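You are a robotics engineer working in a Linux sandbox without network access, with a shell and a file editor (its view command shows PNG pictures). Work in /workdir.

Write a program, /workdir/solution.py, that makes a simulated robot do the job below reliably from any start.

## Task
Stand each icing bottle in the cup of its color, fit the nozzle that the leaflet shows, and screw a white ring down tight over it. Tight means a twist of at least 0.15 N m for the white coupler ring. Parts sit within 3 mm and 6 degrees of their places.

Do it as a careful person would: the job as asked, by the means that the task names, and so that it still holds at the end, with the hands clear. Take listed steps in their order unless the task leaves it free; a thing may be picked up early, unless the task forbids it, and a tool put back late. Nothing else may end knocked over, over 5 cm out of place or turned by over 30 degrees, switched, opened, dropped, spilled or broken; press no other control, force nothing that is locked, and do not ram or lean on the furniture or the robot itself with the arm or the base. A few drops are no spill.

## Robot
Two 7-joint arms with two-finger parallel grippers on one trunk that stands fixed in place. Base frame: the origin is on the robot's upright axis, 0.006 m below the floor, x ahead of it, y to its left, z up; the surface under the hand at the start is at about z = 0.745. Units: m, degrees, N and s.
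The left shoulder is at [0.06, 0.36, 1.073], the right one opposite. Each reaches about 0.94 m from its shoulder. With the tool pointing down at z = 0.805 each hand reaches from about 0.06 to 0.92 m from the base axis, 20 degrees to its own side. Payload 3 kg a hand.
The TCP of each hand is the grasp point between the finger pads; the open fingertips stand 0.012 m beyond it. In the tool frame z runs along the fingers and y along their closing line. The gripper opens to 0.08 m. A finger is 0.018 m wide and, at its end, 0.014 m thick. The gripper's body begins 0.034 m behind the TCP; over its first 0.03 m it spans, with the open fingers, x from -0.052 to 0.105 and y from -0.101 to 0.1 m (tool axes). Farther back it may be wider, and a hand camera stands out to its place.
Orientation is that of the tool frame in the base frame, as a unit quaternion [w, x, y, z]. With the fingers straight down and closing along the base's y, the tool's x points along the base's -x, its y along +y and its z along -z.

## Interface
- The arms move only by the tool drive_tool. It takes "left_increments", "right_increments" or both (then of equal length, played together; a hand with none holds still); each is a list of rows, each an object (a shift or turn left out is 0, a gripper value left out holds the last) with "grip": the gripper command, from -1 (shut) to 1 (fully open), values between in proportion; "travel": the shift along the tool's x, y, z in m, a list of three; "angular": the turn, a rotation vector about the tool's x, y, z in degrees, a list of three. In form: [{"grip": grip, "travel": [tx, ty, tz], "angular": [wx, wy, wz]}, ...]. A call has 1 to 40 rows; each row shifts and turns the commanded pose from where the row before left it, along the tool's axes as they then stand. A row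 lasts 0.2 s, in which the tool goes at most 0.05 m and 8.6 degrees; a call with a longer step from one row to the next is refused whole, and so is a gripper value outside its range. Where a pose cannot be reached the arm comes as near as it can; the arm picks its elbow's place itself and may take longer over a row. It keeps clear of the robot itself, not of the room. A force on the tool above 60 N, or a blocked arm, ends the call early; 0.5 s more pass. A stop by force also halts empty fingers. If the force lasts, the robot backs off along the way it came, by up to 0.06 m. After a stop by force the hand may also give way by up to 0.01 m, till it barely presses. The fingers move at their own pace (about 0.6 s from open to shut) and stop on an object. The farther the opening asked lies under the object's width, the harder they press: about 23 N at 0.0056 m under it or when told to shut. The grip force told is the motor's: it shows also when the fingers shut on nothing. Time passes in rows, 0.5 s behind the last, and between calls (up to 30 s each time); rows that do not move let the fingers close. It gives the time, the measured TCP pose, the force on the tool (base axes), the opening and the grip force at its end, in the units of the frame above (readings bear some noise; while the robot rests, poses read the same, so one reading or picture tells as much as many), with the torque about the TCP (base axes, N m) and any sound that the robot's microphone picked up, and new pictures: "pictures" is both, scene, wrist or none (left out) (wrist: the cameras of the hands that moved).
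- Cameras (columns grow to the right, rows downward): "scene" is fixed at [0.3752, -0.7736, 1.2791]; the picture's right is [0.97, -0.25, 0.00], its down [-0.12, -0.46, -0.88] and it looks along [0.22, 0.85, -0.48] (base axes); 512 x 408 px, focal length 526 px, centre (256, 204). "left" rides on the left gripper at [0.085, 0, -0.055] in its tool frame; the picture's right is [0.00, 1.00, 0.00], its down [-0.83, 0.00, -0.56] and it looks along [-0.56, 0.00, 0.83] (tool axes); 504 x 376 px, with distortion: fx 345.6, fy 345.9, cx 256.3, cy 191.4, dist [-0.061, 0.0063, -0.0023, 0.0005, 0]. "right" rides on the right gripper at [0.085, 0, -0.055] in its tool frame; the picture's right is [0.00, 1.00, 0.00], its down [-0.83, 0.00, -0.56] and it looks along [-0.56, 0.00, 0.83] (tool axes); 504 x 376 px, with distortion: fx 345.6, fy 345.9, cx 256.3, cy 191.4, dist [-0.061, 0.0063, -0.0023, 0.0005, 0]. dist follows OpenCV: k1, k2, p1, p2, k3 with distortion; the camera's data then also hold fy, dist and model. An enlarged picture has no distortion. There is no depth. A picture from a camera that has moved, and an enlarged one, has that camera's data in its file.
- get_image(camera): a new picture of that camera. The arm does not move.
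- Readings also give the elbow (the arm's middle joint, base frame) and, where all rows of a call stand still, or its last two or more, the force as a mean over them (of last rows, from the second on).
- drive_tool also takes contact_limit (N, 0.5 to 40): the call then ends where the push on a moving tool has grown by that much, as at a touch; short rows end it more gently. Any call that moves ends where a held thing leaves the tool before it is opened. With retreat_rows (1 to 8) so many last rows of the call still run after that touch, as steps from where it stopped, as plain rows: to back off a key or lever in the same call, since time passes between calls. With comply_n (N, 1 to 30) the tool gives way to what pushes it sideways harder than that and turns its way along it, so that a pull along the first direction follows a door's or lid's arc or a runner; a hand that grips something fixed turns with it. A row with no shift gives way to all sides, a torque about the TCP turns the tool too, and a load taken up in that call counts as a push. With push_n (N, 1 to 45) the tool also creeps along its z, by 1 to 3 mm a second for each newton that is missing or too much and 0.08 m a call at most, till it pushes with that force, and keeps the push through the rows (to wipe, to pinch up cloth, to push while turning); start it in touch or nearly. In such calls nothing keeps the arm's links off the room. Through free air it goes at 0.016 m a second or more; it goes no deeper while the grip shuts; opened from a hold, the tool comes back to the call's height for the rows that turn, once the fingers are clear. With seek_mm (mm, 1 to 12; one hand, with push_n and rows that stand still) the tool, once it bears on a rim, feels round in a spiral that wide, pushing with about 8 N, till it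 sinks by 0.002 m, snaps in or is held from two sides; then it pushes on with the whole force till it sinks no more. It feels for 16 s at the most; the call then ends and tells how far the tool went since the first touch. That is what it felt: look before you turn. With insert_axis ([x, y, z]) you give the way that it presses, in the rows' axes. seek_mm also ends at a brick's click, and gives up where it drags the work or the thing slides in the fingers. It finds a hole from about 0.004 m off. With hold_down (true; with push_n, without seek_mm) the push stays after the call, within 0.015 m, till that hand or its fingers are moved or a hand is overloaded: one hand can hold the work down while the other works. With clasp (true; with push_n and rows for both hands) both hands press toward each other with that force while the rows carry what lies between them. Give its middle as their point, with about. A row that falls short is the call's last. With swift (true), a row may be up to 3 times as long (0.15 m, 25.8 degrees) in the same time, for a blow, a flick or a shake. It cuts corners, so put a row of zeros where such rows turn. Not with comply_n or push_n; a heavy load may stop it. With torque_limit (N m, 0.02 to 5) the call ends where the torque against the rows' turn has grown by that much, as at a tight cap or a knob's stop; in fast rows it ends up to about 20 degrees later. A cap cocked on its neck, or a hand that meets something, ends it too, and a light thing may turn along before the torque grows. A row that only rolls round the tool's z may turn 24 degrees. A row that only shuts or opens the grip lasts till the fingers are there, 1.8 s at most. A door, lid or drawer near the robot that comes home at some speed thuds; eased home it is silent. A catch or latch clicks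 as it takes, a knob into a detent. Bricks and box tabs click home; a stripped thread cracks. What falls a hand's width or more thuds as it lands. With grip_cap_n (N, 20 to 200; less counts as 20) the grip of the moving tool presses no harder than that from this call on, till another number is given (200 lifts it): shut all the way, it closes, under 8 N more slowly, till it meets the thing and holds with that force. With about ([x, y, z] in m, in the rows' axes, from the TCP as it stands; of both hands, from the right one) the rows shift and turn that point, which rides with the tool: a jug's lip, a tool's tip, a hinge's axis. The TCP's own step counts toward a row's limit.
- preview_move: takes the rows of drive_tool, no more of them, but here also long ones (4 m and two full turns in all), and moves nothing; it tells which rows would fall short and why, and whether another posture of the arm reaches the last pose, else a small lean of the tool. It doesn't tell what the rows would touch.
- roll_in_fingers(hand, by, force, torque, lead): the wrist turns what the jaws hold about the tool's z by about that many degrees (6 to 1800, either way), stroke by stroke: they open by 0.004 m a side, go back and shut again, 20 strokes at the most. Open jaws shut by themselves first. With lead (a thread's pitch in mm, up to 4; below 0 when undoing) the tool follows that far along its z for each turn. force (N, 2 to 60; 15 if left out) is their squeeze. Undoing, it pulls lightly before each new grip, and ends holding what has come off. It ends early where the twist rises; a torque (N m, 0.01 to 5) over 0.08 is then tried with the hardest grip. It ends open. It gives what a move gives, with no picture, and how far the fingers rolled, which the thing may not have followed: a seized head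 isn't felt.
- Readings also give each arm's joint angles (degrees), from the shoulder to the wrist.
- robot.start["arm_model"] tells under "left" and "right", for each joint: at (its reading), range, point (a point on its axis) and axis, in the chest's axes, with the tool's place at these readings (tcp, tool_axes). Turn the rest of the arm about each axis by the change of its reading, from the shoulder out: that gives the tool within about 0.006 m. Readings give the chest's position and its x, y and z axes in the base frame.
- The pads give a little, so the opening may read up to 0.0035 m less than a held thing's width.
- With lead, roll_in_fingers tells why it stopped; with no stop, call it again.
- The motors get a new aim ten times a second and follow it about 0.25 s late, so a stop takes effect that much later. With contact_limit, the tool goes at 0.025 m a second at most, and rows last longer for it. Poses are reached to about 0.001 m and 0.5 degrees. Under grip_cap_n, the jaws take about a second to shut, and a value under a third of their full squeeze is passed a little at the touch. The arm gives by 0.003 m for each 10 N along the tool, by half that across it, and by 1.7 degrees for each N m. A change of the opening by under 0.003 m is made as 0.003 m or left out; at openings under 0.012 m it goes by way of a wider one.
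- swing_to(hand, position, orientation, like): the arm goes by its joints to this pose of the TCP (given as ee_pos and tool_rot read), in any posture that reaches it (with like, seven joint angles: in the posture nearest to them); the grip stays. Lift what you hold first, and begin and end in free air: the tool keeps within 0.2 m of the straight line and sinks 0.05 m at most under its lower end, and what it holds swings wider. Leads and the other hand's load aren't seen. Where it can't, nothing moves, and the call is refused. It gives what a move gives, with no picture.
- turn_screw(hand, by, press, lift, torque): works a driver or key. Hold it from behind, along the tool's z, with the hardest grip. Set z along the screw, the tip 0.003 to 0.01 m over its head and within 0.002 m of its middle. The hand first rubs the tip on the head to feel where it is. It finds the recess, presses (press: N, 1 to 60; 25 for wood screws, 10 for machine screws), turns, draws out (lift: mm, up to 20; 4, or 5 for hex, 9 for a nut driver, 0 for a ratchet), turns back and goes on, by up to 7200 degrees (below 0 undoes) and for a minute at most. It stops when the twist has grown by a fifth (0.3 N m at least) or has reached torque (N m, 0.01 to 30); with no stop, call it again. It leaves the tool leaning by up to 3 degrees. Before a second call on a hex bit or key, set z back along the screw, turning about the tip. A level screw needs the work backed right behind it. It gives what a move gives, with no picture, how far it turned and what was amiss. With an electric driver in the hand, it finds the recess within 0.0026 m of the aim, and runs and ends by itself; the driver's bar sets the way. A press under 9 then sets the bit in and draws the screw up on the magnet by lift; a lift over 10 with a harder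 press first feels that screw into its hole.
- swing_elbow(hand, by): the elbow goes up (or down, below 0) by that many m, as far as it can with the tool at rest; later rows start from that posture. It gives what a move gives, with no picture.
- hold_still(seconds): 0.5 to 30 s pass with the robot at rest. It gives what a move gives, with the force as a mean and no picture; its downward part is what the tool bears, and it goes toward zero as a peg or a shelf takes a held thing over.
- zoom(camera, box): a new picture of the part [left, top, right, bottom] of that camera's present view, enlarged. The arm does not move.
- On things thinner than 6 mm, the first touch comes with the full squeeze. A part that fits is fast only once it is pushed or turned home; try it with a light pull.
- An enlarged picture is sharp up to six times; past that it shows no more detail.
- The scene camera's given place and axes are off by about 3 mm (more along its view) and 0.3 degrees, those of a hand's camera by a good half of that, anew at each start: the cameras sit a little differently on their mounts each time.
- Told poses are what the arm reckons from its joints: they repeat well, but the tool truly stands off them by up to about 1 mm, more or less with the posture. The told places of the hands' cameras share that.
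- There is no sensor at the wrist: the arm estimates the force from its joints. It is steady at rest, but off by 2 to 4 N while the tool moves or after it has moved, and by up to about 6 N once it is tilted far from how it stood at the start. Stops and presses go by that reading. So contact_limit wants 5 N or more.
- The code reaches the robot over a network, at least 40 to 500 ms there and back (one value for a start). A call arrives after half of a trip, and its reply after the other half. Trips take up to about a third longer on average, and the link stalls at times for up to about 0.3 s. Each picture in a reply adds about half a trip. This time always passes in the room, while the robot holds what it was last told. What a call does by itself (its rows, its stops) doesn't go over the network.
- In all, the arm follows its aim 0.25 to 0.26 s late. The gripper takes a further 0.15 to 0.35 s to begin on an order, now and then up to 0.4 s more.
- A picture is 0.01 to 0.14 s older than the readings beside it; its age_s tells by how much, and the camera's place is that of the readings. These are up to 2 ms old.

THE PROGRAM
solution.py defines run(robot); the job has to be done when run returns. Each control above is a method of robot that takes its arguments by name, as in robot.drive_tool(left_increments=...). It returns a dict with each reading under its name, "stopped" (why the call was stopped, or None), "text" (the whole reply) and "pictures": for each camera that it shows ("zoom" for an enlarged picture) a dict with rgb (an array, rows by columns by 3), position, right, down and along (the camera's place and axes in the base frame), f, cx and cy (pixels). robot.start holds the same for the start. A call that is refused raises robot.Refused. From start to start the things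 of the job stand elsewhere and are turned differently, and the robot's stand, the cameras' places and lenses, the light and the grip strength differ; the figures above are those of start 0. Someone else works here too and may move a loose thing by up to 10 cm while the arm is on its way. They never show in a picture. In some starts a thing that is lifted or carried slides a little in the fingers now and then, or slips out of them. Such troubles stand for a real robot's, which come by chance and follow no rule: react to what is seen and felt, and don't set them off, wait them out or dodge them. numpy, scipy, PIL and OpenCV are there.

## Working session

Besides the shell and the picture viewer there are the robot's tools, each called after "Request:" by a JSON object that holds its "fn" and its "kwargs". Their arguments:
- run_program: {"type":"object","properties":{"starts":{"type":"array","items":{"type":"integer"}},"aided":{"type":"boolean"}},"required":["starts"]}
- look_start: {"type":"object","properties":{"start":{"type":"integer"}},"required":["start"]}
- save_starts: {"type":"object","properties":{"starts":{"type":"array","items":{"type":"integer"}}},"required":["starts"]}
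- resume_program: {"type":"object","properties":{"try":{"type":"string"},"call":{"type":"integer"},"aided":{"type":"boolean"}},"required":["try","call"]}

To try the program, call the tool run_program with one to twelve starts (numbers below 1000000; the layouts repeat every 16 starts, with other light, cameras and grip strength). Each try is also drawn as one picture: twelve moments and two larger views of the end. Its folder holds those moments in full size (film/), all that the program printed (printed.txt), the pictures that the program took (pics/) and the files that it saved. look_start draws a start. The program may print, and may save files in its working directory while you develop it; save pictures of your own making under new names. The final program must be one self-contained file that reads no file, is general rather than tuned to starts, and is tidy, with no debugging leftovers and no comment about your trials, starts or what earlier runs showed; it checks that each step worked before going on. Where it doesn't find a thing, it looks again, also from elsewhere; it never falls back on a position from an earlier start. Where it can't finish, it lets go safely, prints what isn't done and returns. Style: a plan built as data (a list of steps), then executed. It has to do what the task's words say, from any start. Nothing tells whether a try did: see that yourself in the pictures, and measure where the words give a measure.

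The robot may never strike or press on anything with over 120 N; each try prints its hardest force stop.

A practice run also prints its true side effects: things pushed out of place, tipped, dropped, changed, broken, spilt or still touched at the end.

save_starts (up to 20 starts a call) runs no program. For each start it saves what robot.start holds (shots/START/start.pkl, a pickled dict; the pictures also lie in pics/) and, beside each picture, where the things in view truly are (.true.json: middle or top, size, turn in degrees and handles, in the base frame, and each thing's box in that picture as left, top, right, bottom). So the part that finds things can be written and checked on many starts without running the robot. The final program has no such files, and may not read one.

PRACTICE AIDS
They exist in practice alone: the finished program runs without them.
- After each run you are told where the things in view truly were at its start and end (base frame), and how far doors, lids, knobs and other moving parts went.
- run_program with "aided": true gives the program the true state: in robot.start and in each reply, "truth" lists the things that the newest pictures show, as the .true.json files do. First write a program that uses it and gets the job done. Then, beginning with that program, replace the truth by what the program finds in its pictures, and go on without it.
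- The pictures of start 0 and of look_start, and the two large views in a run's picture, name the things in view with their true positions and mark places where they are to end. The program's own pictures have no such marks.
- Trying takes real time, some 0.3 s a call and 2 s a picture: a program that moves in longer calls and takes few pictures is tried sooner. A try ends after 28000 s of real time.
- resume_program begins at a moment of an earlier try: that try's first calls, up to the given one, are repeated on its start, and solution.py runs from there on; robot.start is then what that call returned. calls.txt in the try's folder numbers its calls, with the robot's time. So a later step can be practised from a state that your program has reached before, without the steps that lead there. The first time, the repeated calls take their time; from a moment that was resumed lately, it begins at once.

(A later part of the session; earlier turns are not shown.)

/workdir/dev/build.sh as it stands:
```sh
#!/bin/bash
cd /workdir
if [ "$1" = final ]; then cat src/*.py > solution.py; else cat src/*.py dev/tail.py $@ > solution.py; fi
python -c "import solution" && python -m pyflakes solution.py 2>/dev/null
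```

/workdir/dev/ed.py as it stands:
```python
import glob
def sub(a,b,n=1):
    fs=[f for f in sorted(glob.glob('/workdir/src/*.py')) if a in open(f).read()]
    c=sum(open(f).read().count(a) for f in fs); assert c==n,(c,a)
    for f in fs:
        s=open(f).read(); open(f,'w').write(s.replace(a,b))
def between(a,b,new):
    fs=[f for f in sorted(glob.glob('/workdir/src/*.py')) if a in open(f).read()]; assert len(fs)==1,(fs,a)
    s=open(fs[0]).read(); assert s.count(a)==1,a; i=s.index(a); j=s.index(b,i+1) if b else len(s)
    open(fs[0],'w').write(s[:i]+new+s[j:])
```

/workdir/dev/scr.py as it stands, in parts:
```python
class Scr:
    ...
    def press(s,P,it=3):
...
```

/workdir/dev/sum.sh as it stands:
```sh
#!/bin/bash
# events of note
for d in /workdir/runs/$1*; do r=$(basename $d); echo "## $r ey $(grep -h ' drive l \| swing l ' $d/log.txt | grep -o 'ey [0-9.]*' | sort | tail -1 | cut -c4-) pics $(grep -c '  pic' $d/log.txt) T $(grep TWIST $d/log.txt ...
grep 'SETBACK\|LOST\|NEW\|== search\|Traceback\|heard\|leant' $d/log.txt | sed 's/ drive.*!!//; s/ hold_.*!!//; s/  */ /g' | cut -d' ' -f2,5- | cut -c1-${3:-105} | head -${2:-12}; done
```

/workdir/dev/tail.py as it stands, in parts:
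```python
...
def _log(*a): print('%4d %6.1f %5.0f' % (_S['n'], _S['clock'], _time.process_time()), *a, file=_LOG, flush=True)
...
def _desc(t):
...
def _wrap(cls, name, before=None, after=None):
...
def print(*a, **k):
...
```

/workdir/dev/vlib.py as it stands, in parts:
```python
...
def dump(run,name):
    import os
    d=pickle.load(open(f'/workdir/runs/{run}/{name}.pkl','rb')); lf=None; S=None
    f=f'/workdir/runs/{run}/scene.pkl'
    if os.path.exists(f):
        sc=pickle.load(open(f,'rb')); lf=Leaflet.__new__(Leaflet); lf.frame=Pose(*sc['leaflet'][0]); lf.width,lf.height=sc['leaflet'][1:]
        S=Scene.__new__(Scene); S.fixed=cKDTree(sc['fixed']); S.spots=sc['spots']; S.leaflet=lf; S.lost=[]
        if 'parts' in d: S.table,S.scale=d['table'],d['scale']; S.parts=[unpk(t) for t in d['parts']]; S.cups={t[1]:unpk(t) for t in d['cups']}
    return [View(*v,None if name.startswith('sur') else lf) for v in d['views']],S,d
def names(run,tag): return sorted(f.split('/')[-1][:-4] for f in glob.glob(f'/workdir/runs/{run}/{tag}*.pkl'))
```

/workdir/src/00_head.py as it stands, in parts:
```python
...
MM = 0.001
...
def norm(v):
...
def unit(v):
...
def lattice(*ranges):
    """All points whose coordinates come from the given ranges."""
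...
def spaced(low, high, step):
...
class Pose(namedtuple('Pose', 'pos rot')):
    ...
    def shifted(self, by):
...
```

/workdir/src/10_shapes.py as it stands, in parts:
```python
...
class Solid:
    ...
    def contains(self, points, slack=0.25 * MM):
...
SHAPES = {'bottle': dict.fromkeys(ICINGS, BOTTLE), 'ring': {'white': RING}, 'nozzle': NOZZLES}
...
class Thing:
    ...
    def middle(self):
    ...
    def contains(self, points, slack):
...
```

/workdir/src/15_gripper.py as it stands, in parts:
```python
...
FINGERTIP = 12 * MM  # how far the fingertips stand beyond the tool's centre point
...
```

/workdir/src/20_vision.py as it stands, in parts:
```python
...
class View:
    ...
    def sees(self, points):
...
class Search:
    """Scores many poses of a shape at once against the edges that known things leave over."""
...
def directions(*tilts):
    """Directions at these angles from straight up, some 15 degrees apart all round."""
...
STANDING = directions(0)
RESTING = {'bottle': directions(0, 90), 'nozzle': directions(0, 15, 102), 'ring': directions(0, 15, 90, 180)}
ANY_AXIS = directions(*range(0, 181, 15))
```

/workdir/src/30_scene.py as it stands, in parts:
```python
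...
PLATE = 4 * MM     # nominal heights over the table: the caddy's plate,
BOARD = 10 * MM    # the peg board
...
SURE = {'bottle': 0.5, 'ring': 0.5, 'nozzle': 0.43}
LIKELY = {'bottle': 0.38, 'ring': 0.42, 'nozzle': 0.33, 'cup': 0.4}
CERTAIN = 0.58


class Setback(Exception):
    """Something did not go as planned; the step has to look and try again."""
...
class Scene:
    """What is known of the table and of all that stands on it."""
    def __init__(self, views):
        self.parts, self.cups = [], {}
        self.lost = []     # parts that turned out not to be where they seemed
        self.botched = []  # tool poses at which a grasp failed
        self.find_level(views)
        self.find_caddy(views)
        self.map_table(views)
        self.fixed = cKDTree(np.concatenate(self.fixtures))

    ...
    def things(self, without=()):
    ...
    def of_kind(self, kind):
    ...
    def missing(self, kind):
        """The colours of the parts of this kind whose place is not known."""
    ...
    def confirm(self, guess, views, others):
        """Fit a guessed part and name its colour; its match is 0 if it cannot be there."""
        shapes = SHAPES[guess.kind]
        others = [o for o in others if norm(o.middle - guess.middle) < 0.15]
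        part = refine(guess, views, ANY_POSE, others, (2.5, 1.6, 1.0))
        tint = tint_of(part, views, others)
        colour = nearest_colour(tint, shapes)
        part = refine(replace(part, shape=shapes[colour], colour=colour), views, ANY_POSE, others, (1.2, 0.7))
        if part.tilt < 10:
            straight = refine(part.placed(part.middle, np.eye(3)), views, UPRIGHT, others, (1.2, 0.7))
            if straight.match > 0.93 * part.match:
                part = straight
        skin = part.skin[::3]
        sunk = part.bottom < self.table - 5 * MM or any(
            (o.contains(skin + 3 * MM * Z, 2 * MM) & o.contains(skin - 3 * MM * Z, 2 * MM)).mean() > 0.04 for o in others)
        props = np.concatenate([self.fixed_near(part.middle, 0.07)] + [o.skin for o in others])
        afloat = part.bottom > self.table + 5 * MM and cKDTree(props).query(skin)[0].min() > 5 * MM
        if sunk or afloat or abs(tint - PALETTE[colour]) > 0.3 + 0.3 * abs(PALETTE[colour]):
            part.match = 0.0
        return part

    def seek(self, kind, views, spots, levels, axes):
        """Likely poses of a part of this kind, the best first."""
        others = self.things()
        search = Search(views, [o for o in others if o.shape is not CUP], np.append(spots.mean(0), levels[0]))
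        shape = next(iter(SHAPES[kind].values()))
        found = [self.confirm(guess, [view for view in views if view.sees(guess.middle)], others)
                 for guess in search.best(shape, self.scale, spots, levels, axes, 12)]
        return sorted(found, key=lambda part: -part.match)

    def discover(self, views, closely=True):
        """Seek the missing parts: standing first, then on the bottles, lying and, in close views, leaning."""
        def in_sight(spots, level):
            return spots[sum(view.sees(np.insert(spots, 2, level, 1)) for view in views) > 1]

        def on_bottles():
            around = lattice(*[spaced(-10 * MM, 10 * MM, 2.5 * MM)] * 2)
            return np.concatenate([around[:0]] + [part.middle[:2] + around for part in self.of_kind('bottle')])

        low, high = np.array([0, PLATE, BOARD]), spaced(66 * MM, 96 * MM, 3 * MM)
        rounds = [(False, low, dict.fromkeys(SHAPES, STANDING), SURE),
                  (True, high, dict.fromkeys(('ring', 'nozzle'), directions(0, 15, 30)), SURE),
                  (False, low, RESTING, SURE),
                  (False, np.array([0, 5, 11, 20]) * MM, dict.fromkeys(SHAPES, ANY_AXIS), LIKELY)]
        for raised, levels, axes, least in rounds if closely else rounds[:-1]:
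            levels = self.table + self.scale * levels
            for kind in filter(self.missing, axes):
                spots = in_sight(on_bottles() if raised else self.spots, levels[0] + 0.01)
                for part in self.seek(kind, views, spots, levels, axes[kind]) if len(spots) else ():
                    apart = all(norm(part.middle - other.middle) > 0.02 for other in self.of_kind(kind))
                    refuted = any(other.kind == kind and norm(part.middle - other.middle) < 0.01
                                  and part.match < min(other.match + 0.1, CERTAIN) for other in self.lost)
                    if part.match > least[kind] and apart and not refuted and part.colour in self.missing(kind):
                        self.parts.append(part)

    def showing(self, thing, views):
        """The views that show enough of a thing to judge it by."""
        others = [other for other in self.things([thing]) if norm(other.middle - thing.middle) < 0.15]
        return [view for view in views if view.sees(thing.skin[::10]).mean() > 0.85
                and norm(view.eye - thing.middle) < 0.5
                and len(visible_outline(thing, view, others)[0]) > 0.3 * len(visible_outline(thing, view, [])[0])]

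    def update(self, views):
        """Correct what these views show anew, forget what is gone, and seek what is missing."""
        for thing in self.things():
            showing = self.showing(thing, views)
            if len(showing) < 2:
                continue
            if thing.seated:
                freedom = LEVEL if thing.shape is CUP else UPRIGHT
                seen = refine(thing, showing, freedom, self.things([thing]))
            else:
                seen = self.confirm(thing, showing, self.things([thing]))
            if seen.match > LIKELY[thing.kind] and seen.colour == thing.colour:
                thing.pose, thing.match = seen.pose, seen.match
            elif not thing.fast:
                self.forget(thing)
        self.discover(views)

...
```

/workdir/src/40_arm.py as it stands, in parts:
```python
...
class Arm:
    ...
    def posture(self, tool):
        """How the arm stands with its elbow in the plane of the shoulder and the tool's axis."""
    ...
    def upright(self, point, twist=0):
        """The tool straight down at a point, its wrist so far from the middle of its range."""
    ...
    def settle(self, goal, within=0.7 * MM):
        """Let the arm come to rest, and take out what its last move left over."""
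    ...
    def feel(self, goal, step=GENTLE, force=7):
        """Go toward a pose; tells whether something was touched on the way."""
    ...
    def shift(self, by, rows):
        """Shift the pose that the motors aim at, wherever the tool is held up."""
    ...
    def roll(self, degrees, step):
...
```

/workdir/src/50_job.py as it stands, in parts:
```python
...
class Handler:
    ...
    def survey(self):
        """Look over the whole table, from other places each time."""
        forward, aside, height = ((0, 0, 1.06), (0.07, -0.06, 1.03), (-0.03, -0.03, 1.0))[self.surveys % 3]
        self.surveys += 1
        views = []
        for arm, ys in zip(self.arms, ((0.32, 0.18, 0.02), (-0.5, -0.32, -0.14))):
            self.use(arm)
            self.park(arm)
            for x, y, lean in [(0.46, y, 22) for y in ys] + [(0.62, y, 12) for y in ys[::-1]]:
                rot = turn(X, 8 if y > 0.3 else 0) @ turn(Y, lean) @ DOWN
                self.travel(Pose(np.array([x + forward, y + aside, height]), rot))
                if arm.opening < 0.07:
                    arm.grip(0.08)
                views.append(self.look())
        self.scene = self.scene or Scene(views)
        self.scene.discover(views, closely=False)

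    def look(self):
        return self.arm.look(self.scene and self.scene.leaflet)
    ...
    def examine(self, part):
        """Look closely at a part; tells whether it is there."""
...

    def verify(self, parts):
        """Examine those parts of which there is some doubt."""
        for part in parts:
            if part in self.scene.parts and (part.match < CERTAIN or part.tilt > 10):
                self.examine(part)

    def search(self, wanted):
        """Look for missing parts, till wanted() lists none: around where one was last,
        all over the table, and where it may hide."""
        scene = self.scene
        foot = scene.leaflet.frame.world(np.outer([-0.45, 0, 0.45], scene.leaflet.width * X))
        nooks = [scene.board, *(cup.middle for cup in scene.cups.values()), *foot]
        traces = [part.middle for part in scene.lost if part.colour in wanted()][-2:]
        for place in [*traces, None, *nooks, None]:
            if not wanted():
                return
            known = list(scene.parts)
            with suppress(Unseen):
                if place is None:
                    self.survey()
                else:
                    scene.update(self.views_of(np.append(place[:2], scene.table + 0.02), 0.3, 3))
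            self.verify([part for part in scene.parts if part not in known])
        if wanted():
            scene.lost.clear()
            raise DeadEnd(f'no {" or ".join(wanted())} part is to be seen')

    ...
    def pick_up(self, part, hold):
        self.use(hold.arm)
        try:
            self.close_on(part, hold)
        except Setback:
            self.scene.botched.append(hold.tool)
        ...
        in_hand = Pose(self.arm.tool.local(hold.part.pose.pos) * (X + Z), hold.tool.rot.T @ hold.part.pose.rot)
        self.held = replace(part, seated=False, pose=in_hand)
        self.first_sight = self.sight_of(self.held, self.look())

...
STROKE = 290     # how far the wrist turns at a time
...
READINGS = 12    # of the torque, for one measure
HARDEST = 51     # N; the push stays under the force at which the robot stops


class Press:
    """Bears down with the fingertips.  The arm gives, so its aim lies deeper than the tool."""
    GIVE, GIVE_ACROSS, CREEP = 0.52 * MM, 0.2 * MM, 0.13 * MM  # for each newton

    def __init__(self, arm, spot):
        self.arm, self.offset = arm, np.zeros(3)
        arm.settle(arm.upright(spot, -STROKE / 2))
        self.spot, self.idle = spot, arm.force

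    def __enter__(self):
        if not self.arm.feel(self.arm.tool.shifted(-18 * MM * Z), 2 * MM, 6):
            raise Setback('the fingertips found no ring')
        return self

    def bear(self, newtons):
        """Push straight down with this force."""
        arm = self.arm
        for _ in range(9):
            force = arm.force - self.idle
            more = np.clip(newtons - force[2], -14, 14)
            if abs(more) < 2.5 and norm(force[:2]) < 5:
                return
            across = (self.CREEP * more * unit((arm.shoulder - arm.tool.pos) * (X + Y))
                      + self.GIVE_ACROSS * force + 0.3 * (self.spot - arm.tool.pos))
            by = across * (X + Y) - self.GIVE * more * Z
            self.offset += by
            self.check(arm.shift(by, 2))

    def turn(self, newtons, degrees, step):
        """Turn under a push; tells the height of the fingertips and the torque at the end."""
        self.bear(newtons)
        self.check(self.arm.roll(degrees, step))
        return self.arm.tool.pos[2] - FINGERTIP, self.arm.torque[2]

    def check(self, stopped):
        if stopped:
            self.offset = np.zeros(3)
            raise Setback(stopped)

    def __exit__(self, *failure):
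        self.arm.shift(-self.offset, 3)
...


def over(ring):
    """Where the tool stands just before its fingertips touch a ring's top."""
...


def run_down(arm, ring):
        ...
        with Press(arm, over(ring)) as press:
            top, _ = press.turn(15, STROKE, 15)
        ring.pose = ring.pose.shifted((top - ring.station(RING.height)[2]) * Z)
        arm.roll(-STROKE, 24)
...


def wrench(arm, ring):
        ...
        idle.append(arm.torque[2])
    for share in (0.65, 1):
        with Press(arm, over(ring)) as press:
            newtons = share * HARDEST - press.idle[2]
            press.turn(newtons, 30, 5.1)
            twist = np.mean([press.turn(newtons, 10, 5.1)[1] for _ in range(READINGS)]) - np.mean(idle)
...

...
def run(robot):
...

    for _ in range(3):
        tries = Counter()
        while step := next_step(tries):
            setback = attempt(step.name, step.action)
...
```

```bash
cd /workdir/dev; python - <<'E'
from ed import *
between('''class Press:''','''def over(ring):''','''class Press:
    """Bears down with the fingertips.  The arm gives, so its aim lies deeper than the tool."""
    GIVE, GIVE_ACROSS, CREEP = 0.52 * MM, 0.2 * MM, 0.13 * MM  # for each newton

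    def __init__(self, arm, spot):
        self.arm, self.spot = arm, spot
        self.offset = np.zeros(3)  # of the aim, since the touch
        self.idle = arm.force      # what the force reads in free air

    def __enter__(self):
        self.touch(-STROKE / 2)
        return self

    def __exit__(self, *failure):
        self.release()

    def touch(self, twist):
        arm = self.arm
        arm.settle(arm.upright(self.spot, twist))
        self.idle = arm.force
        if not arm.feel(arm.tool.shifted(-18 * MM * Z), 2 * MM, 6):
            raise Setback('the fingertips found no ring')

    def release(self):
        self.arm.shift(-self.offset, 3)
        self.arm.shift(5 * MM * Z, 1)
        self.offset = np.zeros(3)

    def bear(self, newtons):
        """Push straight down with this force, or as near to it as the robot lets the arm."""
        arm = self.arm
        for _ in range(9):
            force = arm.force - self.idle
            more = np.clip(min(newtons - force[2], HARDEST - arm.force[2]), -14, 14)
            if abs(more) < 2.5 and norm(force[:2]) < 5:
                return
            across = (self.CREEP * more * unit((arm.shoulder - arm.tool.pos) * (X + Y))
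                      + self.GIVE_ACROSS * force + 0.3 * (self.spot - arm.tool.pos))
            by = across * (X + Y) - self.GIVE * more * Z
            self.offset += by
            self.check(arm.shift(by, 2))

    def turn(self, newtons, degrees, step):
        """Turn under a push, from a fresh touch if the fingertips have wandered.
        Tells their height and the torque at the end."""
        arm = self.arm
        if norm((arm.tool.pos - self.spot)[:2]) > 3.2 * MM:
            self.release()
            self.touch(arm.posture(arm.tool).twist)
        self.bear(newtons)
        self.check(arm.roll(degrees, step))
        return arm.tool.pos[2] - FINGERTIP, arm.torque[2]

    def check(self, stopped):
        if stopped:
            self.offset = np.zeros(3)
            raise Setback(stopped)


''')
sub('''            top, _ = press.turn(15, STROKE, 15)
''','''            for _ in range(3):
                top, _ = press.turn(14, STROKE / 3, 15)
''')
sub('''    for share in (0.65, 1):
        with Press(arm, over(ring)) as press:
            newtons = share * HARDEST - press.idle[2]
''','''    for newtons in (33, 55):
        with Press(arm, over(ring)) as press:
''')
sub('HARDEST = 51 ','HARDEST = 50 ')
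# leads
sub('''        self.botched = []  # tool poses''','''        self.leads = []    # what else the last views showed that might be a missing part, the likeliest first
        self.botched = []  # tool poses''')
between('''    def discover(self, views, closely=True):''','''    def showing(self''','''    def discover(self, views, closely=True):
        """Seek the missing parts: standing first, then on the bottles, lying and, in close views, leaning.
        The odder a pose, the better it has to match."""
        def in_sight(spots, level):
            return spots[sum(view.sees(np.insert(spots, 2, level, 1)) for view in views) > 1]

        def on_bottles():
            around = lattice(*[spaced(-10 * MM, 10 * MM, 2.5 * MM)] * 2)
            return np.concatenate([around[:0]] + [part.middle[:2] + around for part in self.of_kind('bottle')])

        low, high = np.array([0, PLATE, BOARD]), spaced(66 * MM, 96 * MM, 3 * MM)
        rounds = [(False, low, dict.fromkeys(SHAPES, STANDING)),
                  (True, high, dict.fromkeys(('ring', 'nozzle'), directions(0, 15, 30))),
                  (False, low, RESTING),
                  (False, np.array([0, 5, 11, 20]) * MM, dict.fromkeys(SHAPES, ANY_AXIS))]
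        self.leads = []
        for raised, levels, axes in rounds if closely else rounds[:-1]:
            levels = self.table + self.scale * levels
            for kind in filter(self.missing, axes):
                spots = in_sight(on_bottles() if raised else self.spots, levels[0] + 0.01)
                for part in filter(self.is_news, self.seek(kind, views, spots, levels, axes[kind])):
                    if self.credit(part) > SURE[kind]:
                        self.parts.append(part)
                    elif self.credit(part) > LEAD * SURE[kind] and not any(map(part.overlaps, self.leads)):
                        self.leads.append(part)
        self.leads = sorted(filter(self.is_news, self.leads), key=self.credit, reverse=True)

    def credit(self, part):
        """A part's match, less a deduction for not standing and another for not lying flat on the table."""
        return part.match - 0.06 * (part.tilt > 10) * (1 + (part.bottom > self.table + 2.5 * MM))

    def is_news(self, part):
        """Whether a sighting is of a missing part, and not of something that was taken for one before."""
        return (part.colour in self.missing(part.kind) and not any(map(part.overlaps, self.parts))
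                and not any(part.overlaps(other) and part.match < min(other.match + 0.1, CERTAIN)
                            for other in self.lost))

''')
sub('''CERTAIN = 0.58
''','''CERTAIN = 0.58
LEAD = 0.6  # the share of SURE that is worth a closer look
''')
sub('''        others = self.things()
        search = Search(''','''        if not len(spots):
            return []
        others = self.things()
        search = Search(''')
sub('''        shape = next(iter(SHAPES[kind].values()))
''','''        shape = SHAPES[kind][self.missing(kind)[0]]
''')
sub('''            if seen.match > LIKELY[thing.kind] and seen''','''            if seen.match > (SURE if seen.tilt > 10 else LIKELY)[thing.kind] and seen''')
sub('''        sunk = part.bottom < self.table - 5 * MM or any(
            (o.contains(skin + 3 * MM * Z, 2 * MM) & o.contains(skin - 3 * MM * Z, 2 * MM)).mean() > 0.04 for o in others)
''','''        leeway = max([5 * MM] + [norm(view.eye - part.middle) / 50 for view in views])
        sunk = part.bottom < self.table - leeway or any(
            np.mean(o.contains(skin + 3 * MM * Z, 2 * MM) & o.contains(skin - 3 * MM * Z, 2 * MM)) > 0.04
            for o in others)
''')
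sub('''part.bottom > self.table + 5 * MM and cKDTree(props).query(skin)[0].min() > 5 * MM''','''part.bottom > self.table + leeway and cKDTree(props).query(skin)[0].min() > 5 * MM''')
sub('''    def verify(self, parts):''','''    def follow_leads(self):
        """Examine the likeliest of the things that might be a missing part."""
        for lead in self.scene.leads[:3]:
            if lead.colour in self.scene.missing(lead.kind):
                self.scene.parts.append(lead)
                self.examine(lead)

    def verify(self, parts):''')
sub('''        self.scene.discover(views, closely=False)
''','''        self.scene.discover(views, closely=False)
        self.follow_leads()
''')
sub('''scene.table + 0.02), 0.3, 3))
''','''scene.table + 0.02), 0.3, 3))
                    self.follow_leads()
''')
E
sed -n '/^class Thing/,$p' ../src/10_shapes.py
```

```text
class Thing:
    """A shape at a size and a place."""
    shape: object
    scale: float
    pose: Pose
    colour: str = ''
    match: float = 0.0    # how well the pictures bore that out
    seated: bool = False  # it has been put in its place, and so stands upright
    fast: bool = False    # it cannot leave its place

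    def __str__(self):
        return f'{self.colour} {self.shape.name}'

    @property
    def kind(self):
        return self.shape.name

    @property
    def middle(self):
        return self.station(self.shape.height / 2)

    @property
    def tilt(self):
        return angle(self.pose.axis, Z)

    @property
    def bottom(self):
        return self.middle[2] - self.shape.droop(self.pose.axis) * self.scale

    @property
    def skin(self):
        return self.pose.world(self.shape.skin * self.scale)

    def station(self, height):
        """The point of the axis at this nominal height."""
        return self.pose.pos + self.pose.axis * height * self.scale

    def placed(self, middle, rot):
        return replace(self, pose=Pose(middle - rot[:, 2] * self.shape.height * self.scale / 2, rot))

    def nominal(self, points):
        return self.pose.local(points) / self.scale

    def contains(self, points, slack):
        return self.shape.contains(self.nominal(points), slack)

    def hides(self, points, eye):
        return self.shape.hides(self.nominal(points), self.nominal(eye))

    def outline(self, eye, step):
        points, tangents = self.shape.outline(self.nominal(eye), step)
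        return self.pose.world(points * self.scale), tangents @ self.pose.rot.T
```

```bash
cd /workdir/dev; python - <<'E'
from ed import *
sub('''    def nominal(self, points):''','''    def overlaps(self, other):
        """Whether both could be sightings of the same thing."""
        return self.kind == other.kind and norm(self.middle - other.middle) < 15 * MM

    def nominal(self, points):''')
sub('''replace(part, seated=False, pose=in_hand)''','''replace(part, pose=in_hand, match=0.0, seated=False)''')
E
sed -i "s/S.lost=\[\]/S.lost=[]; S.botched=[]; S.leads=[]/" vlib.py
cat >> tail.py <<'E'
_wrap(Job, 'follow_leads', lambda s: s.scene.leads and _log('  LEADS', [_desc(t) for t in s.scene.leads[:3]]))
E
cat > u3.py <<'E'
from vlib import *
for run in sorted(glob.glob('/workdir/runs/03[12]*')+glob.glob('/workdir/runs/026*')):
    run=run.split('/')[-1]
    if len(sys.argv)>1 and run[-3:] not in sys.argv[1:]: continue
    V,S,d=dump(run,names(run,'sur')[0]); S=Scene(V); S.discover(V,False)
    print(run,[S.missing(k) for k in SHAPES if S.missing(k)],[(str(p),(p.middle[:2]*1e3).round(),int(p.tilt),round(float(p.match),2)) for p in S.leads[:3]+[q for q in S.parts if q.match<0.47]])
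E
python u3.py 145 113 106 154 147 156; cd ..; dev/build.sh
```

```text
026_start106 [['silver']] [('silver nozzle', array([ 655., -108.]), 0, 0.39), ('silver nozzle', array([740.,  91.]), 15, 0.43)]
026_start113 [] [('silver nozzle', array([ 547., -197.]), 0, 0.45)]
031_start106 [['silver']] [('silver nozzle', array([ 655., -108.]), 0, 0.35), ('silver nozzle', array([741.,  91.]), 13, 0.41)]
032_start145 [['silver']] [('silver nozzle', array([ 701., -186.]), 109, 0.35)]
032_start147 [] [('gold nozzle', array([ 521., -213.]), 0, 0.47)]
032_start154 [] [('silver nozzle', array([ 657., -109.]), 0, 0.45)]
032_start156 [] []
```

Request:
{"fn": "run_program", "kwargs": {"starts": [145,159,161,170,165,169,171,173,160,166,167,177], "aided": true}}

```text
start 145: the program ran to its end; ended at 1787 s after 1089 calls; force stops 0; side effects: none; picture: runs/034_start145/film.png
truly, at the start (base frame, m): pink icing bottle middle [0.619, 0.355, 0.78], turned -11.0 degrees; gold star nozzle middle [0.698, -0.332, 0.758], turned 34.0 degrees; yellow icing bottle middle [0.758, -0.089, 0.78], turned 155.0 degrees; silver round nozzle middle [0.701, -0.185, 0.746], turned -113.0 degrees; green icing bottle middle [0.549, -0.119, 0.78], turned -145.0 degrees; blue ribbon nozzle middle [0.834, -0.191, 0.758], turned 34.0 degrees; white coupler ring middle [0.654, -0.197, 0.745], turned -114.0 degrees; white coupler ring middle [0.546, -0.197, 0.745], turned 4.0 degrees; white coupler ring middle [0.632, -0.373, 0.745], turned -76.0 degrees; nozzle peg board middle [0.772, -0.249, 0.746], turned -81.0 degrees; leaflet middle [0.894, 0.133, 0.87], turned -76.0 degrees
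truly, at the end (base frame, m): pink icing bottle middle [0.634, 0.07, 0.784], turned -129.0 degrees; gold star nozzle middle [0.634, 0.07, 0.839], turned -47.0 degrees; yellow icing bottle middle [0.647, -0.015, 0.784], turned 129.0 degrees; silver round nozzle middle [0.647, -0.015, 0.839], turned 83.0 degrees; green icing bottle middle [0.658, -0.1, 0.784], turned 101.0 degrees; blue ribbon nozzle middle [0.659, -0.101, 0.839], turned -71.0 degrees; white coupler ring middle [0.634, 0.07, 0.816], turned -40.0 degrees; white coupler ring middle [0.647, -0.015, 0.816], turned 112.0 degrees; white coupler ring middle [0.658, -0.1, 0.816], turned 28.0 degrees
All done.

start 159: the program ran to its end; ended at 1511 s after 1031 calls; force stops 0; side effects: none; picture: runs/034_start159/film.png
truly, at the start (base frame, m): pink icing bottle middle [0.671, 0.326, 0.787], turned 30.0 degrees; gold star nozzle middle [0.48, -0.162, 0.763], turned -21.0 degrees; yellow icing bottle middle [0.74, 0.03, 0.787], turned -49.0 degrees; silver round nozzle middle [0.855, -0.243, 0.763], turned 82.0 degrees; green icing bottle middle [0.482, 0.042, 0.787], turned -31.0 degrees; blue ribbon nozzle middle [0.455, -0.057, 0.763], turned -36.0 degrees; white coupler ring middle [0.87, -0.148, 0.749], turned -133.0 degrees; white coupler ring middle [0.642, -0.227, 0.749], turned -109.0 degrees; white coupler ring middle [0.524, -0.257, 0.749], turned 105.0 degrees; nozzle peg board middle [0.725, -0.128, 0.75], turned -86.0 degrees
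truly, at the end (base frame, m): pink icing bottle middle [0.614, 0.207, 0.791], turned -57.0 degrees; gold star nozzle middle [0.614, 0.207, 0.85], turned -81.0 degrees; yellow icing bottle middle [0.619, 0.115, 0.791], turned -97.0 degrees; silver round nozzle middle [0.619, 0.115, 0.85], turned 3.0 degrees; green icing bottle middle [0.624, 0.025, 0.791], turned -44.0 degrees; blue ribbon nozzle middle [0.624, 0.025, 0.85], turned -134.0 degrees; white coupler ring middle [0.619, 0.115, 0.825], turned -163.0 degrees; white coupler ring middle [0.614, 0.207, 0.825], turned 152.0 degrees; white coupler ring middle [0.624, 0.025, 0.825], turned 50.0 degrees
All done.

start 161: the program ran to its end; ended at 1519 s after 986 calls; force stops 0; side effects: none; picture: runs/034_start161/film.png
truly, at the start (base frame, m): pink icing bottle middle [0.619, 0.355, 0.78], turned -11.0 degrees; gold star nozzle middle [0.698, -0.332, 0.758], turned 34.0 degrees; yellow icing bottle middle [0.758, -0.088, 0.78], turned 155.0 degrees; silver round nozzle middle [0.695, -0.187, 0.746], turned -107.0 degrees; green icing bottle middle [0.549, -0.119, 0.78], turned -145.0 degrees; blue ribbon nozzle middle [0.834, -0.191, 0.758], turned 34.0 degrees; white coupler ring middle [0.653, -0.197, 0.745], turned -114.0 degrees; white coupler ring middle [0.546, -0.197, 0.745], turned 4.0 degrees; white coupler ring middle [0.632, -0.373, 0.745], turned -76.0 degrees; nozzle peg board middle [0.773, -0.248, 0.746], turned -81.0 degrees; leaflet middle [0.894, 0.133, 0.87], turned -76.0 degrees
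truly, at the end (base frame, m): pink icing bottle middle [0.633, 0.069, 0.784], turned -146.0 degrees; gold star nozzle middle [0.633, 0.069, 0.839], turned -38.0 degrees; yellow icing bottle middle [0.646, -0.015, 0.784], turned -6.0 degrees; silver round nozzle middle [0.646, -0.016, 0.839], turned 49.0 degrees; green icing bottle middle [0.659, -0.1, 0.784], turned 140.0 degrees; blue ribbon nozzle middle [0.658, -0.1, 0.839], turned -99.0 degrees; white coupler ring middle [0.633, 0.069, 0.816], turned -32.0 degrees; white coupler ring middle [0.646, -0.015, 0.816], turned -14.0 degrees; white coupler ring middle [0.659, -0.1, 0.816], turned 23.0 degrees
All done.

start 170: the program ran to its end; ended at 1497 s after 1042 calls; force stops 0; side effects: none; picture: runs/034_start170/film.png
truly, at the start (base frame, m): pink icing bottle middle [0.715, 0.116, 0.782], turned -22.0 degrees; gold star nozzle middle [0.697, -0.204, 0.75], turned 43.0 degrees; yellow icing bottle middle [0.527, 0.336, 0.782], turned -174.0 degrees; silver round nozzle middle [0.655, -0.107, 0.764], turned -115.0 degrees; green icing bottle middle [0.779, -0.077, 0.782], turned 86.0 degrees; blue ribbon nozzle middle [0.746, -0.449, 0.76], turned 109.0 degrees; white coupler ring middle [0.78, 0.003, 0.747], turned -1.0 degrees; white coupler ring middle [0.555, -0.177, 0.747], turned -114.0 degrees; white coupler ring middle [0.551, -0.311, 0.747], turned -53.0 degrees; nozzle peg board middle [0.779, -0.26, 0.748], turned -81.0 degrees
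truly, at the end (base frame, m): pink icing bottle middle [0.636, 0.056, 0.786], turned 13.0 degrees; gold star nozzle middle [0.636, 0.056, 0.842], turned 103.0 degrees; yellow icing bottle middle [0.649, -0.028, 0.786], turned -122.0 degrees; silver round nozzle middle [0.649, -0.028, 0.842], turned -62.0 degrees; green icing bottle middle [0.663, -0.113, 0.786], turned -115.0 degrees; blue ribbon nozzle middle [0.663, -0.112, 0.842], turned -116.0 degrees; white coupler ring middle [0.636, 0.056, 0.818], turned 140.0 degrees; white coupler ring middle [0.649, -0.028, 0.818], turned -3.0 degrees; white coupler ring middle [0.663, -0.113, 0.818], turned 179.0 degrees
All done.

start 165: the program ran to its end; ended at 1132 s after 815 calls; force stops 0; side effects: none; picture: runs/034_start165/film.png
truly, at the start (base frame, m): pink icing bottle middle [0.413, 0.174, 0.78], turned -124.0 degrees; gold star nozzle middle [0.653, 0.061, 0.758], turned 85.0 degrees; yellow icing bottle middle [0.467, 0.429, 0.78], turned 96.0 degrees; silver round nozzle middle [0.407, -0.014, 0.758], turned -60.0 degrees; green icing bottle middle [0.565, 0.4, 0.78], turned -142.0 degrees; blue ribbon nozzle middle [0.662, -0.082, 0.768], turned 52.0 degrees; white coupler ring middle [0.51, -0.221, 0.745], turned 23.0 degrees; white coupler ring middle [0.512, -0.311, 0.745], turned 157.0 degrees; white coupler ring middle [0.616, -0.378, 0.745], turned 12.0 degrees; nozzle peg board middle [0.684, -0.108, 0.746], turned -85.0 degrees; leaflet middle [0.884, 0.09, 0.873], turned -87.0 degrees
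truly, at the end (base frame, m): pink icing bottle middle [0.566, 0.152, 0.784], turned -80.0 degrees; gold star nozzle middle [0.565, 0.152, 0.84], turned -63.0 degrees; yellow icing bottle middle [0.571, 0.066, 0.784], turned 175.0 degrees; silver round nozzle middle [0.57, 0.066, 0.84], turned 19.0 degrees; green icing bottle middle [0.575, -0.019, 0.784], turned -113.0 degrees; blue ribbon nozzle middle [0.574, -0.019, 0.84], turned 144.0 degrees; white coupler ring middle [0.566, 0.152, 0.816], turned 122.0 degrees; white coupler ring middle [0.571, 0.066, 0.816], turned -82.0 degrees; white coupler ring middle [0.575, -0.019, 0.816], turned 142.0 degrees
All done.

start 169: the program ran to its end; ended at 1192 s after 778 calls; force stops 0; side effects: none; picture: runs/034_start169/film.png
truly, at the start (base frame, m): pink icing bottle middle [0.622, 0.295, 0.779], turned -134.0 degrees; gold star nozzle middle [0.412, -0.178, 0.757], turned 34.0 degrees; yellow icing bottle middle [0.754, -0.03, 0.779], turned -18.0 degrees; silver round nozzle middle [0.716, -0.379, 0.757], turned -111.0 degrees; green icing bottle middle [0.745, 0.241, 0.779], turned 107.0 degrees; blue ribbon nozzle middle [0.821, -0.269, 0.757], turned 2.0 degrees; white coupler ring middle [0.756, 0.052, 0.743], turned 150.0 degrees; white coupler ring middle [0.637, -0.162, 0.743], turned 22.0 degrees; white coupler ring middle [0.539, -0.189, 0.743], turned -87.0 degrees; nozzle peg board middle [0.722, -0.181, 0.744], turned -89.0 degrees
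truly, at the end (base frame, m): pink icing bottle middle [0.624, 0.154, 0.783], turned 52.0 degrees; gold star nozzle middle [0.625, 0.154, 0.84], turned -104.0 degrees; yellow icing bottle middle [0.627, 0.067, 0.783], turned -153.0 degrees; silver round nozzle middle [0.627, 0.067, 0.84], turned 99.0 degrees; green icing bottle middle [0.628, -0.021, 0.783], turned -35.0 degrees; blue ribbon nozzle middle [0.629, -0.022, 0.84], turned -115.0 degrees; white coupler ring middle [0.624, 0.154, 0.816], turned -129.0 degrees; white coupler ring middle [0.627, 0.067, 0.816], turned 82.0 degrees; white coupler ring middle [0.628, -0.021, 0.816], turned 26.0 degrees
All done.

start 171: the program ran to its end; ended at 1293 s after 1000 calls; force stops 1, the hardest at 60 N; side effects: none; picture: runs/034_start171/film.png
truly, at the start (base frame, m): pink icing bottle middle [0.519, 0.208, 0.786], turned 108.0 degrees; gold star nozzle middle [0.56, -0.085, 0.764], turned -17.0 degrees; yellow icing bottle middle [0.609, 0.195, 0.786], turned 128.0 degrees; silver round nozzle middle [0.47, -0.221, 0.764], turned 79.0 degrees; green icing bottle middle [0.747, 0.039, 0.786], turned 125.0 degrees; blue ribbon nozzle middle [0.861, -0.197, 0.774], turned -37.0 degrees; white coupler ring middle [0.553, -0.265, 0.751], turned -94.0 degrees; white coupler ring middle [0.685, -0.214, 0.751], turned -134.0 degrees; white coupler ring middle [0.604, -0.425, 0.751], turned -120.0 degrees; nozzle peg board middle [0.84, -0.257, 0.752], turned -84.0 degrees; leaflet middle [0.925, 0.092, 0.876], turned -85.0 degrees
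truly, at the end (base frame, m): pink icing bottle middle [0.656, 0.088, 0.79], turned -90.0 degrees; gold star nozzle middle [0.656, 0.087, 0.845], turned -178.0 degrees; yellow icing bottle middle [0.669, 0.004, 0.79], turned -46.0 degrees; silver round nozzle middle [0.669, 0.004, 0.845], turned -164.0 degrees; green icing bottle middle [0.68, -0.079, 0.79], turned -145.0 degrees; blue ribbon nozzle middle [0.68, -0.079, 0.845], turned 19.0 degrees; white coupler ring middle [0.669, 0.004, 0.821], turned -176.0 degrees; white coupler ring middle [0.656, 0.088, 0.821], turned -150.0 degrees; white coupler ring middle [0.68, -0.079, 0.821], turned 108.0 degrees
All done.

start 173: the program ran to its end; ended at 1192 s after 854 calls; force stops 0; side effects: none; picture: runs/034_start173/film.png
truly, at the start (base frame, m): pink icing bottle middle [0.758, 0.171, 0.783], turned -14.0 degrees; gold star nozzle middle [0.42, -0.051, 0.761], turned -139.0 degrees; yellow icing bottle middle [0.767, 0.263, 0.783], turned 10.0 degrees; silver round nozzle middle [0.804, -0.26, 0.761], turned 26.0 degrees; green icing bottle middle [0.452, 0.237, 0.783], turned 96.0 degrees; blue ribbon nozzle middle [0.526, -0.371, 0.761], turned -165.0 degrees; white coupler ring middle [0.565, -0.269, 0.749], turned -124.0 degrees; white coupler ring middle [0.531, -0.195, 0.749], turned -83.0 degrees; white coupler ring middle [0.516, 0.015, 0.749], turned 2.0 degrees; nozzle peg board middle [0.72, -0.211, 0.75], turned -93.0 degrees
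truly, at the end (base frame, m): pink icing bottle middle [0.648, 0.126, 0.787], turned 31.0 degrees; gold star nozzle middle [0.648, 0.125, 0.841], turned -57.0 degrees; yellow icing bottle middle [0.644, 0.043, 0.787], turned 26.0 degrees; silver round nozzle middle [0.644, 0.043, 0.841], turned 43.0 degrees; green icing bottle middle [0.639, -0.04, 0.787], turned 77.0 degrees; blue ribbon nozzle middle [0.639, -0.04, 0.841], turned -156.0 degrees; white coupler ring middle [0.639, -0.04, 0.818], turned 24.0 degrees; white coupler ring middle [0.644, 0.043, 0.818], turned 98.0 degrees; white coupler ring middle [0.648, 0.126, 0.818], turned -148.0 degrees
All done.

start 160: the program ran to its end; ended at 1035 s after 741 calls; force stops 0; side effects: none; picture: runs/034_start160/film.png
truly, at the start (base frame, m): pink icing bottle middle [0.73, 0.175, 0.786], turned -68.0 degrees; gold star nozzle middle [0.519, -0.066, 0.765], turned 117.0 degrees; yellow icing bottle middle [0.641, 0.297, 0.786], turned -24.0 degrees; silver round nozzle middle [0.619, -0.281, 0.765], turned -99.0 degrees; green icing bottle middle [0.538, 0.212, 0.786], turned -22.0 degrees; blue ribbon nozzle middle [0.562, 0.07, 0.765], turned 121.0 degrees; white coupler ring middle [0.749, 0.105, 0.753], turned 13.0 degrees; white coupler ring middle [0.66, -0.172, 0.753], turned -121.0 degrees; white coupler ring middle [0.705, -0.313, 0.753], turned -53.0 degrees; nozzle peg board middle [0.772, -0.211, 0.754], turned -84.0 degrees
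truly, at the end (base frame, m): pink icing bottle middle [0.648, 0.107, 0.79], turned 155.0 degrees; gold star nozzle middle [0.649, 0.107, 0.843], turned 2.0 degrees; yellow icing bottle middle [0.656, 0.027, 0.79], turned -175.0 degrees; silver round nozzle middle [0.656, 0.027, 0.843], turned 161.0 degrees; green icing bottle middle [0.664, -0.053, 0.79], turned 180.0 degrees; blue ribbon nozzle middle [0.665, -0.053, 0.843], turned 3.0 degrees; white coupler ring middle [0.648, 0.107, 0.82], turned 35.0 degrees; white coupler ring middle [0.656, 0.027, 0.82], turned -54.0 degrees; white coupler ring middle [0.664, -0.053, 0.82], turned -8.0 degrees
All done.

start 166: the program ran to its end; ended at 1276 s after 955 calls; force stops 1, the hardest at 60 N; side effects: none; picture: runs/034_start166/film.png
truly, at the start (base frame, m): pink icing bottle middle [0.614, 0.333, 0.787], turned -142.0 degrees; gold star nozzle middle [0.663, -0.205, 0.763], turned 18.0 degrees; yellow icing bottle middle [0.711, 0.266, 0.787], turned -151.0 degrees; silver round nozzle middle [0.738, 0.151, 0.763], turned -144.0 degrees; green icing bottle middle [0.513, 0.22, 0.787], turned 118.0 degrees; blue ribbon nozzle middle [0.854, -0.08, 0.763], turned 83.0 degrees; white coupler ring middle [0.555, -0.033, 0.749], turned 122.0 degrees; white coupler ring middle [0.816, 0.036, 0.749], turned -109.0 degrees; white coupler ring middle [0.602, -0.272, 0.749], turned -119.0 degrees; nozzle peg board middle [0.809, -0.126, 0.75], turned -76.0 degrees
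truly, at the end (base frame, m): pink icing bottle middle [0.637, 0.182, 0.791], turned 152.0 degrees; gold star nozzle middle [0.638, 0.182, 0.85], turned -134.0 degrees; yellow icing bottle middle [0.66, 0.093, 0.791], turned -162.0 degrees; silver round nozzle middle [0.661, 0.093, 0.85], turned -159.0 degrees; green icing bottle middle [0.683, 0.006, 0.791], turned 103.0 degrees; blue ribbon nozzle middle [0.683, 0.006, 0.85], turned 43.0 degrees; white coupler ring middle [0.637, 0.182, 0.825], turned 167.0 degrees; white coupler ring middle [0.66, 0.093, 0.825], turned -108.0 degrees; white coupler ring middle [0.683, 0.006, 0.825], turned -8.0 degrees
All done.

start 167: the program ran to its end; ended at 1315 s after 958 calls; force stops 0; side effects: none; picture: runs/034_start167/film.png
truly, at the start (base frame, m): pink icing bottle middle [0.448, 0.348, 0.781], turned -123.0 degrees; gold star nozzle middle [0.805, 0.194, 0.757], turned -135.0 degrees; yellow icing bottle middle [0.725, 0.298, 0.781], turned -6.0 degrees; silver round nozzle middle [0.77, -0.158, 0.757], turned 149.0 degrees; green icing bottle middle [0.695, 0.376, 0.781], turned -172.0 degrees; blue ribbon nozzle middle [0.707, -0.165, 0.757], turned -41.0 degrees; white coupler ring middle [0.798, 0.041, 0.743], turned -32.0 degrees; white coupler ring middle [0.586, 0.019, 0.743], turned 102.0 degrees; white coupler ring middle [0.675, -0.319, 0.743], turned -148.0 degrees; nozzle peg board middle [0.829, -0.114, 0.744], turned -75.0 degrees
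truly, at the end (base frame, m): pink icing bottle middle [0.657, 0.193, 0.785], turned -152.0 degrees; gold star nozzle middle [0.657, 0.193, 0.844], turned -156.0 degrees; yellow icing bottle middle [0.68, 0.105, 0.785], turned -115.0 degrees; silver round nozzle middle [0.679, 0.105, 0.844], turned 38.0 degrees; green icing bottle middle [0.702, 0.017, 0.785], turned -91.0 degrees; blue ribbon nozzle middle [0.702, 0.017, 0.844], turned 96.0 degrees; white coupler ring middle [0.68, 0.105, 0.819], turned 106.0 degrees; white coupler ring middle [0.657, 0.193, 0.819], turned -87.0 degrees; white coupler ring middle [0.702, 0.017, 0.819], turned 164.0 degrees
All done.

start 177: the program ran to its end; ended at 1298 s after 861 calls; force stops 0; side effects: none; picture: runs/034_start177/film.png
truly, at the start (base frame, m): pink icing bottle middle [0.619, 0.355, 0.78], turned -11.0 degrees; gold star nozzle middle [0.698, -0.332, 0.758], turned 34.0 degrees; yellow icing bottle middle [0.758, -0.088, 0.78], turned 155.0 degrees; silver round nozzle middle [0.69, -0.187, 0.746], turned -111.0 degrees; green icing bottle middle [0.549, -0.119, 0.78], turned -145.0 degrees; blue ribbon nozzle middle [0.834, -0.191, 0.758], turned 34.0 degrees; white coupler ring middle [0.649, -0.197, 0.745], turned -114.0 degrees; white coupler ring middle [0.546, -0.197, 0.745], turned 4.0 degrees; white coupler ring middle [0.632, -0.373, 0.745], turned -76.0 degrees; nozzle peg board middle [0.773, -0.248, 0.746], turned -81.0 degrees; leaflet middle [0.894, 0.133, 0.87], turned -76.0 degrees
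truly, at the end (base frame, m): pink icing bottle middle [0.633, 0.07, 0.784], turned -32.0 degrees; gold star nozzle middle [0.633, 0.07, 0.839], turned 83.0 degrees; yellow icing bottle middle [0.646, -0.014, 0.784], turned 111.0 degrees; silver round nozzle middle [0.645, -0.014, 0.839], turned 172.0 degrees; green icing bottle middle [0.659, -0.099, 0.784], turned -133.0 degrees; blue ribbon nozzle middle [0.658, -0.099, 0.839], turned 5.0 degrees; white coupler ring middle [0.633, 0.07, 0.816], turned 59.0 degrees; white coupler ring middle [0.646, -0.014, 0.816], turned 107.0 degrees; white coupler ring middle [0.659, -0.099, 0.816], turned 111.0 degrees
All done.
```

```bash
cd /workdir; dev/sum.sh 034 9 112
```

```text
## 034_start145 ey 0.45 pics 145 T 0.17 0.28 0.27 0.26  wr 1 slid 1
73 SETBACK stopped in row 1 (right hand): the held thing left the tool; the commanded pose is now the measured o
74 SETBACK the yellow bottle slipped out of the fingers
75 SETBACK stopped in row 1 (right hand): the held thing left the tool; the commanded pose is now the measured o
81 NEW 31 yellow bottle [766.9 -82.4 780.1] t0 m0.80 err[-0.1 -1.4 0.1]/0
120 SETBACK stopped in row 1 (left hand): the held thing left the tool; the commanded pose is now the measured o
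121 SETBACK the pink bottle slipped out of the fingers
121 == search ['pink']
122 SETBACK stopped in row 1 (left hand): the held thing left the tool; the commanded pose is now the measured o
123 == search ['pink']
## 034_start159 ey 0.45 pics 124 T 0.49 0.36 0.44  wr 0 slid 1
180 SETBACK the gold nozzle is no longer where it was
189 LOST 49 gold nozzle [520.1 -72.2 764.3] t0 m0.65 err[-14.9 95.8 1.3]/0
189 NEW 49 gold nozzle [ 534.2 -167.2 762.6] t0 m0.71 err[-0.8 0.8 -0.4]/0
## 034_start160 ey 0.39 pics 90 T 0.25 0.30 0.31  wr 1 slid 0
87 LOST 28 yellow bottle [642.5 296.4 785.3] t0 m0.73 err[61.5 11.4 -0.7]/0
87 NEW 28 yellow bottle [581.1 284.7 786.8] t0 m0.86 err[ 0.1 -0.3 0.8]/0
## 034_start161 ey 0.42 pics 108 T 0.32 0.38 0.33  wr 1 slid 0
229 LOST 61 silver nozzle [ 588.5 -288.6 762.3] t27 m0.00 err[ 0.5 15.4 4.3]/0
229 NEW 61 silver nozzle [ 587.9 -303.7 758.6] t0 m0.86 err[-0.1 0.3 0.6]/0
## 034_start165 ey 0.44 pics 106 T 0.20 0.26 0.33  wr 0 slid 2
## 034_start166 ey 0.44 pics 123 T 0.30 0.36 0.35  wr 0 slid 1
92 SETBACK stopped in row 1 (left hand): the held thing left the tool; the commanded pose is now the measured on
93 SETBACK the pink bottle slipped out of the fingers
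93 == search ['pink']
100 NEW 32 pink bottle [600.8 332.8 785.5] t0 m0.81 err[ 0.8 0.8 -1.5]/0
337 SETBACK the blue nozzle is no longer where it was
## 034_start167 ey 0.44 pics 96 T 0.45 0.37 0.36  wr 0 slid 0
40 LOST 16 silver nozzle [725.6 355.7 754.4] t11 m0.46 err[-44.4 513.7 -2.6]/0
## 034_start169 ey 0.42 pics 88 T 0.39 0.34 0.41  wr 0 slid 0
## 034_start170 ey 0.36 pics 112 T 0.43 0.41 0.45  wr 0 slid 0
93 LOST 31 gold nozzle [551.8 -95.6 765.6] t27 m0.00 err[14.8 -7.6 5.6]/0
93 NEW 31 gold nozzle [537. -87.9 760.1] t0 m0.72 err[0. 0.1 0.1]/0
## 034_start171 ey 0.36 pics 105 T 0.49 0.41 0.46  wr 0 slid 1
190 LOST 51 gold nozzle [559.9 31.9 761.5] t0 m0.00 err[ -1.1 116.9 -2.5]/0
190 NEW 51 gold nozzle [559.1 -87.2 761. ] t0 m0.77 err[-1.9 -2.2 -3. ]/0
## 034_start173 ey 0.39 pics 96 T 0.41 0.44 0.38  wr 1 slid 0
44 SETBACK the nozzles on the leaflet cannot be told apart
46 SETBACK the nozzles on the leaflet cannot be told apart
## 034_start177 ey 0.42 pics 108 T 0.20 0.28 0.27  wr 0 slid 0
227 LOST 61 silver nozzle [ 575.5 -295.3 762.4] t27 m0.00 err[ 2.5 12.7 4.4]/0
227 NEW 61 silver nozzle [ 572.8 -308.3 758.6] t0 m0.84 err[-0.2 -0.3 0.6]/0
```

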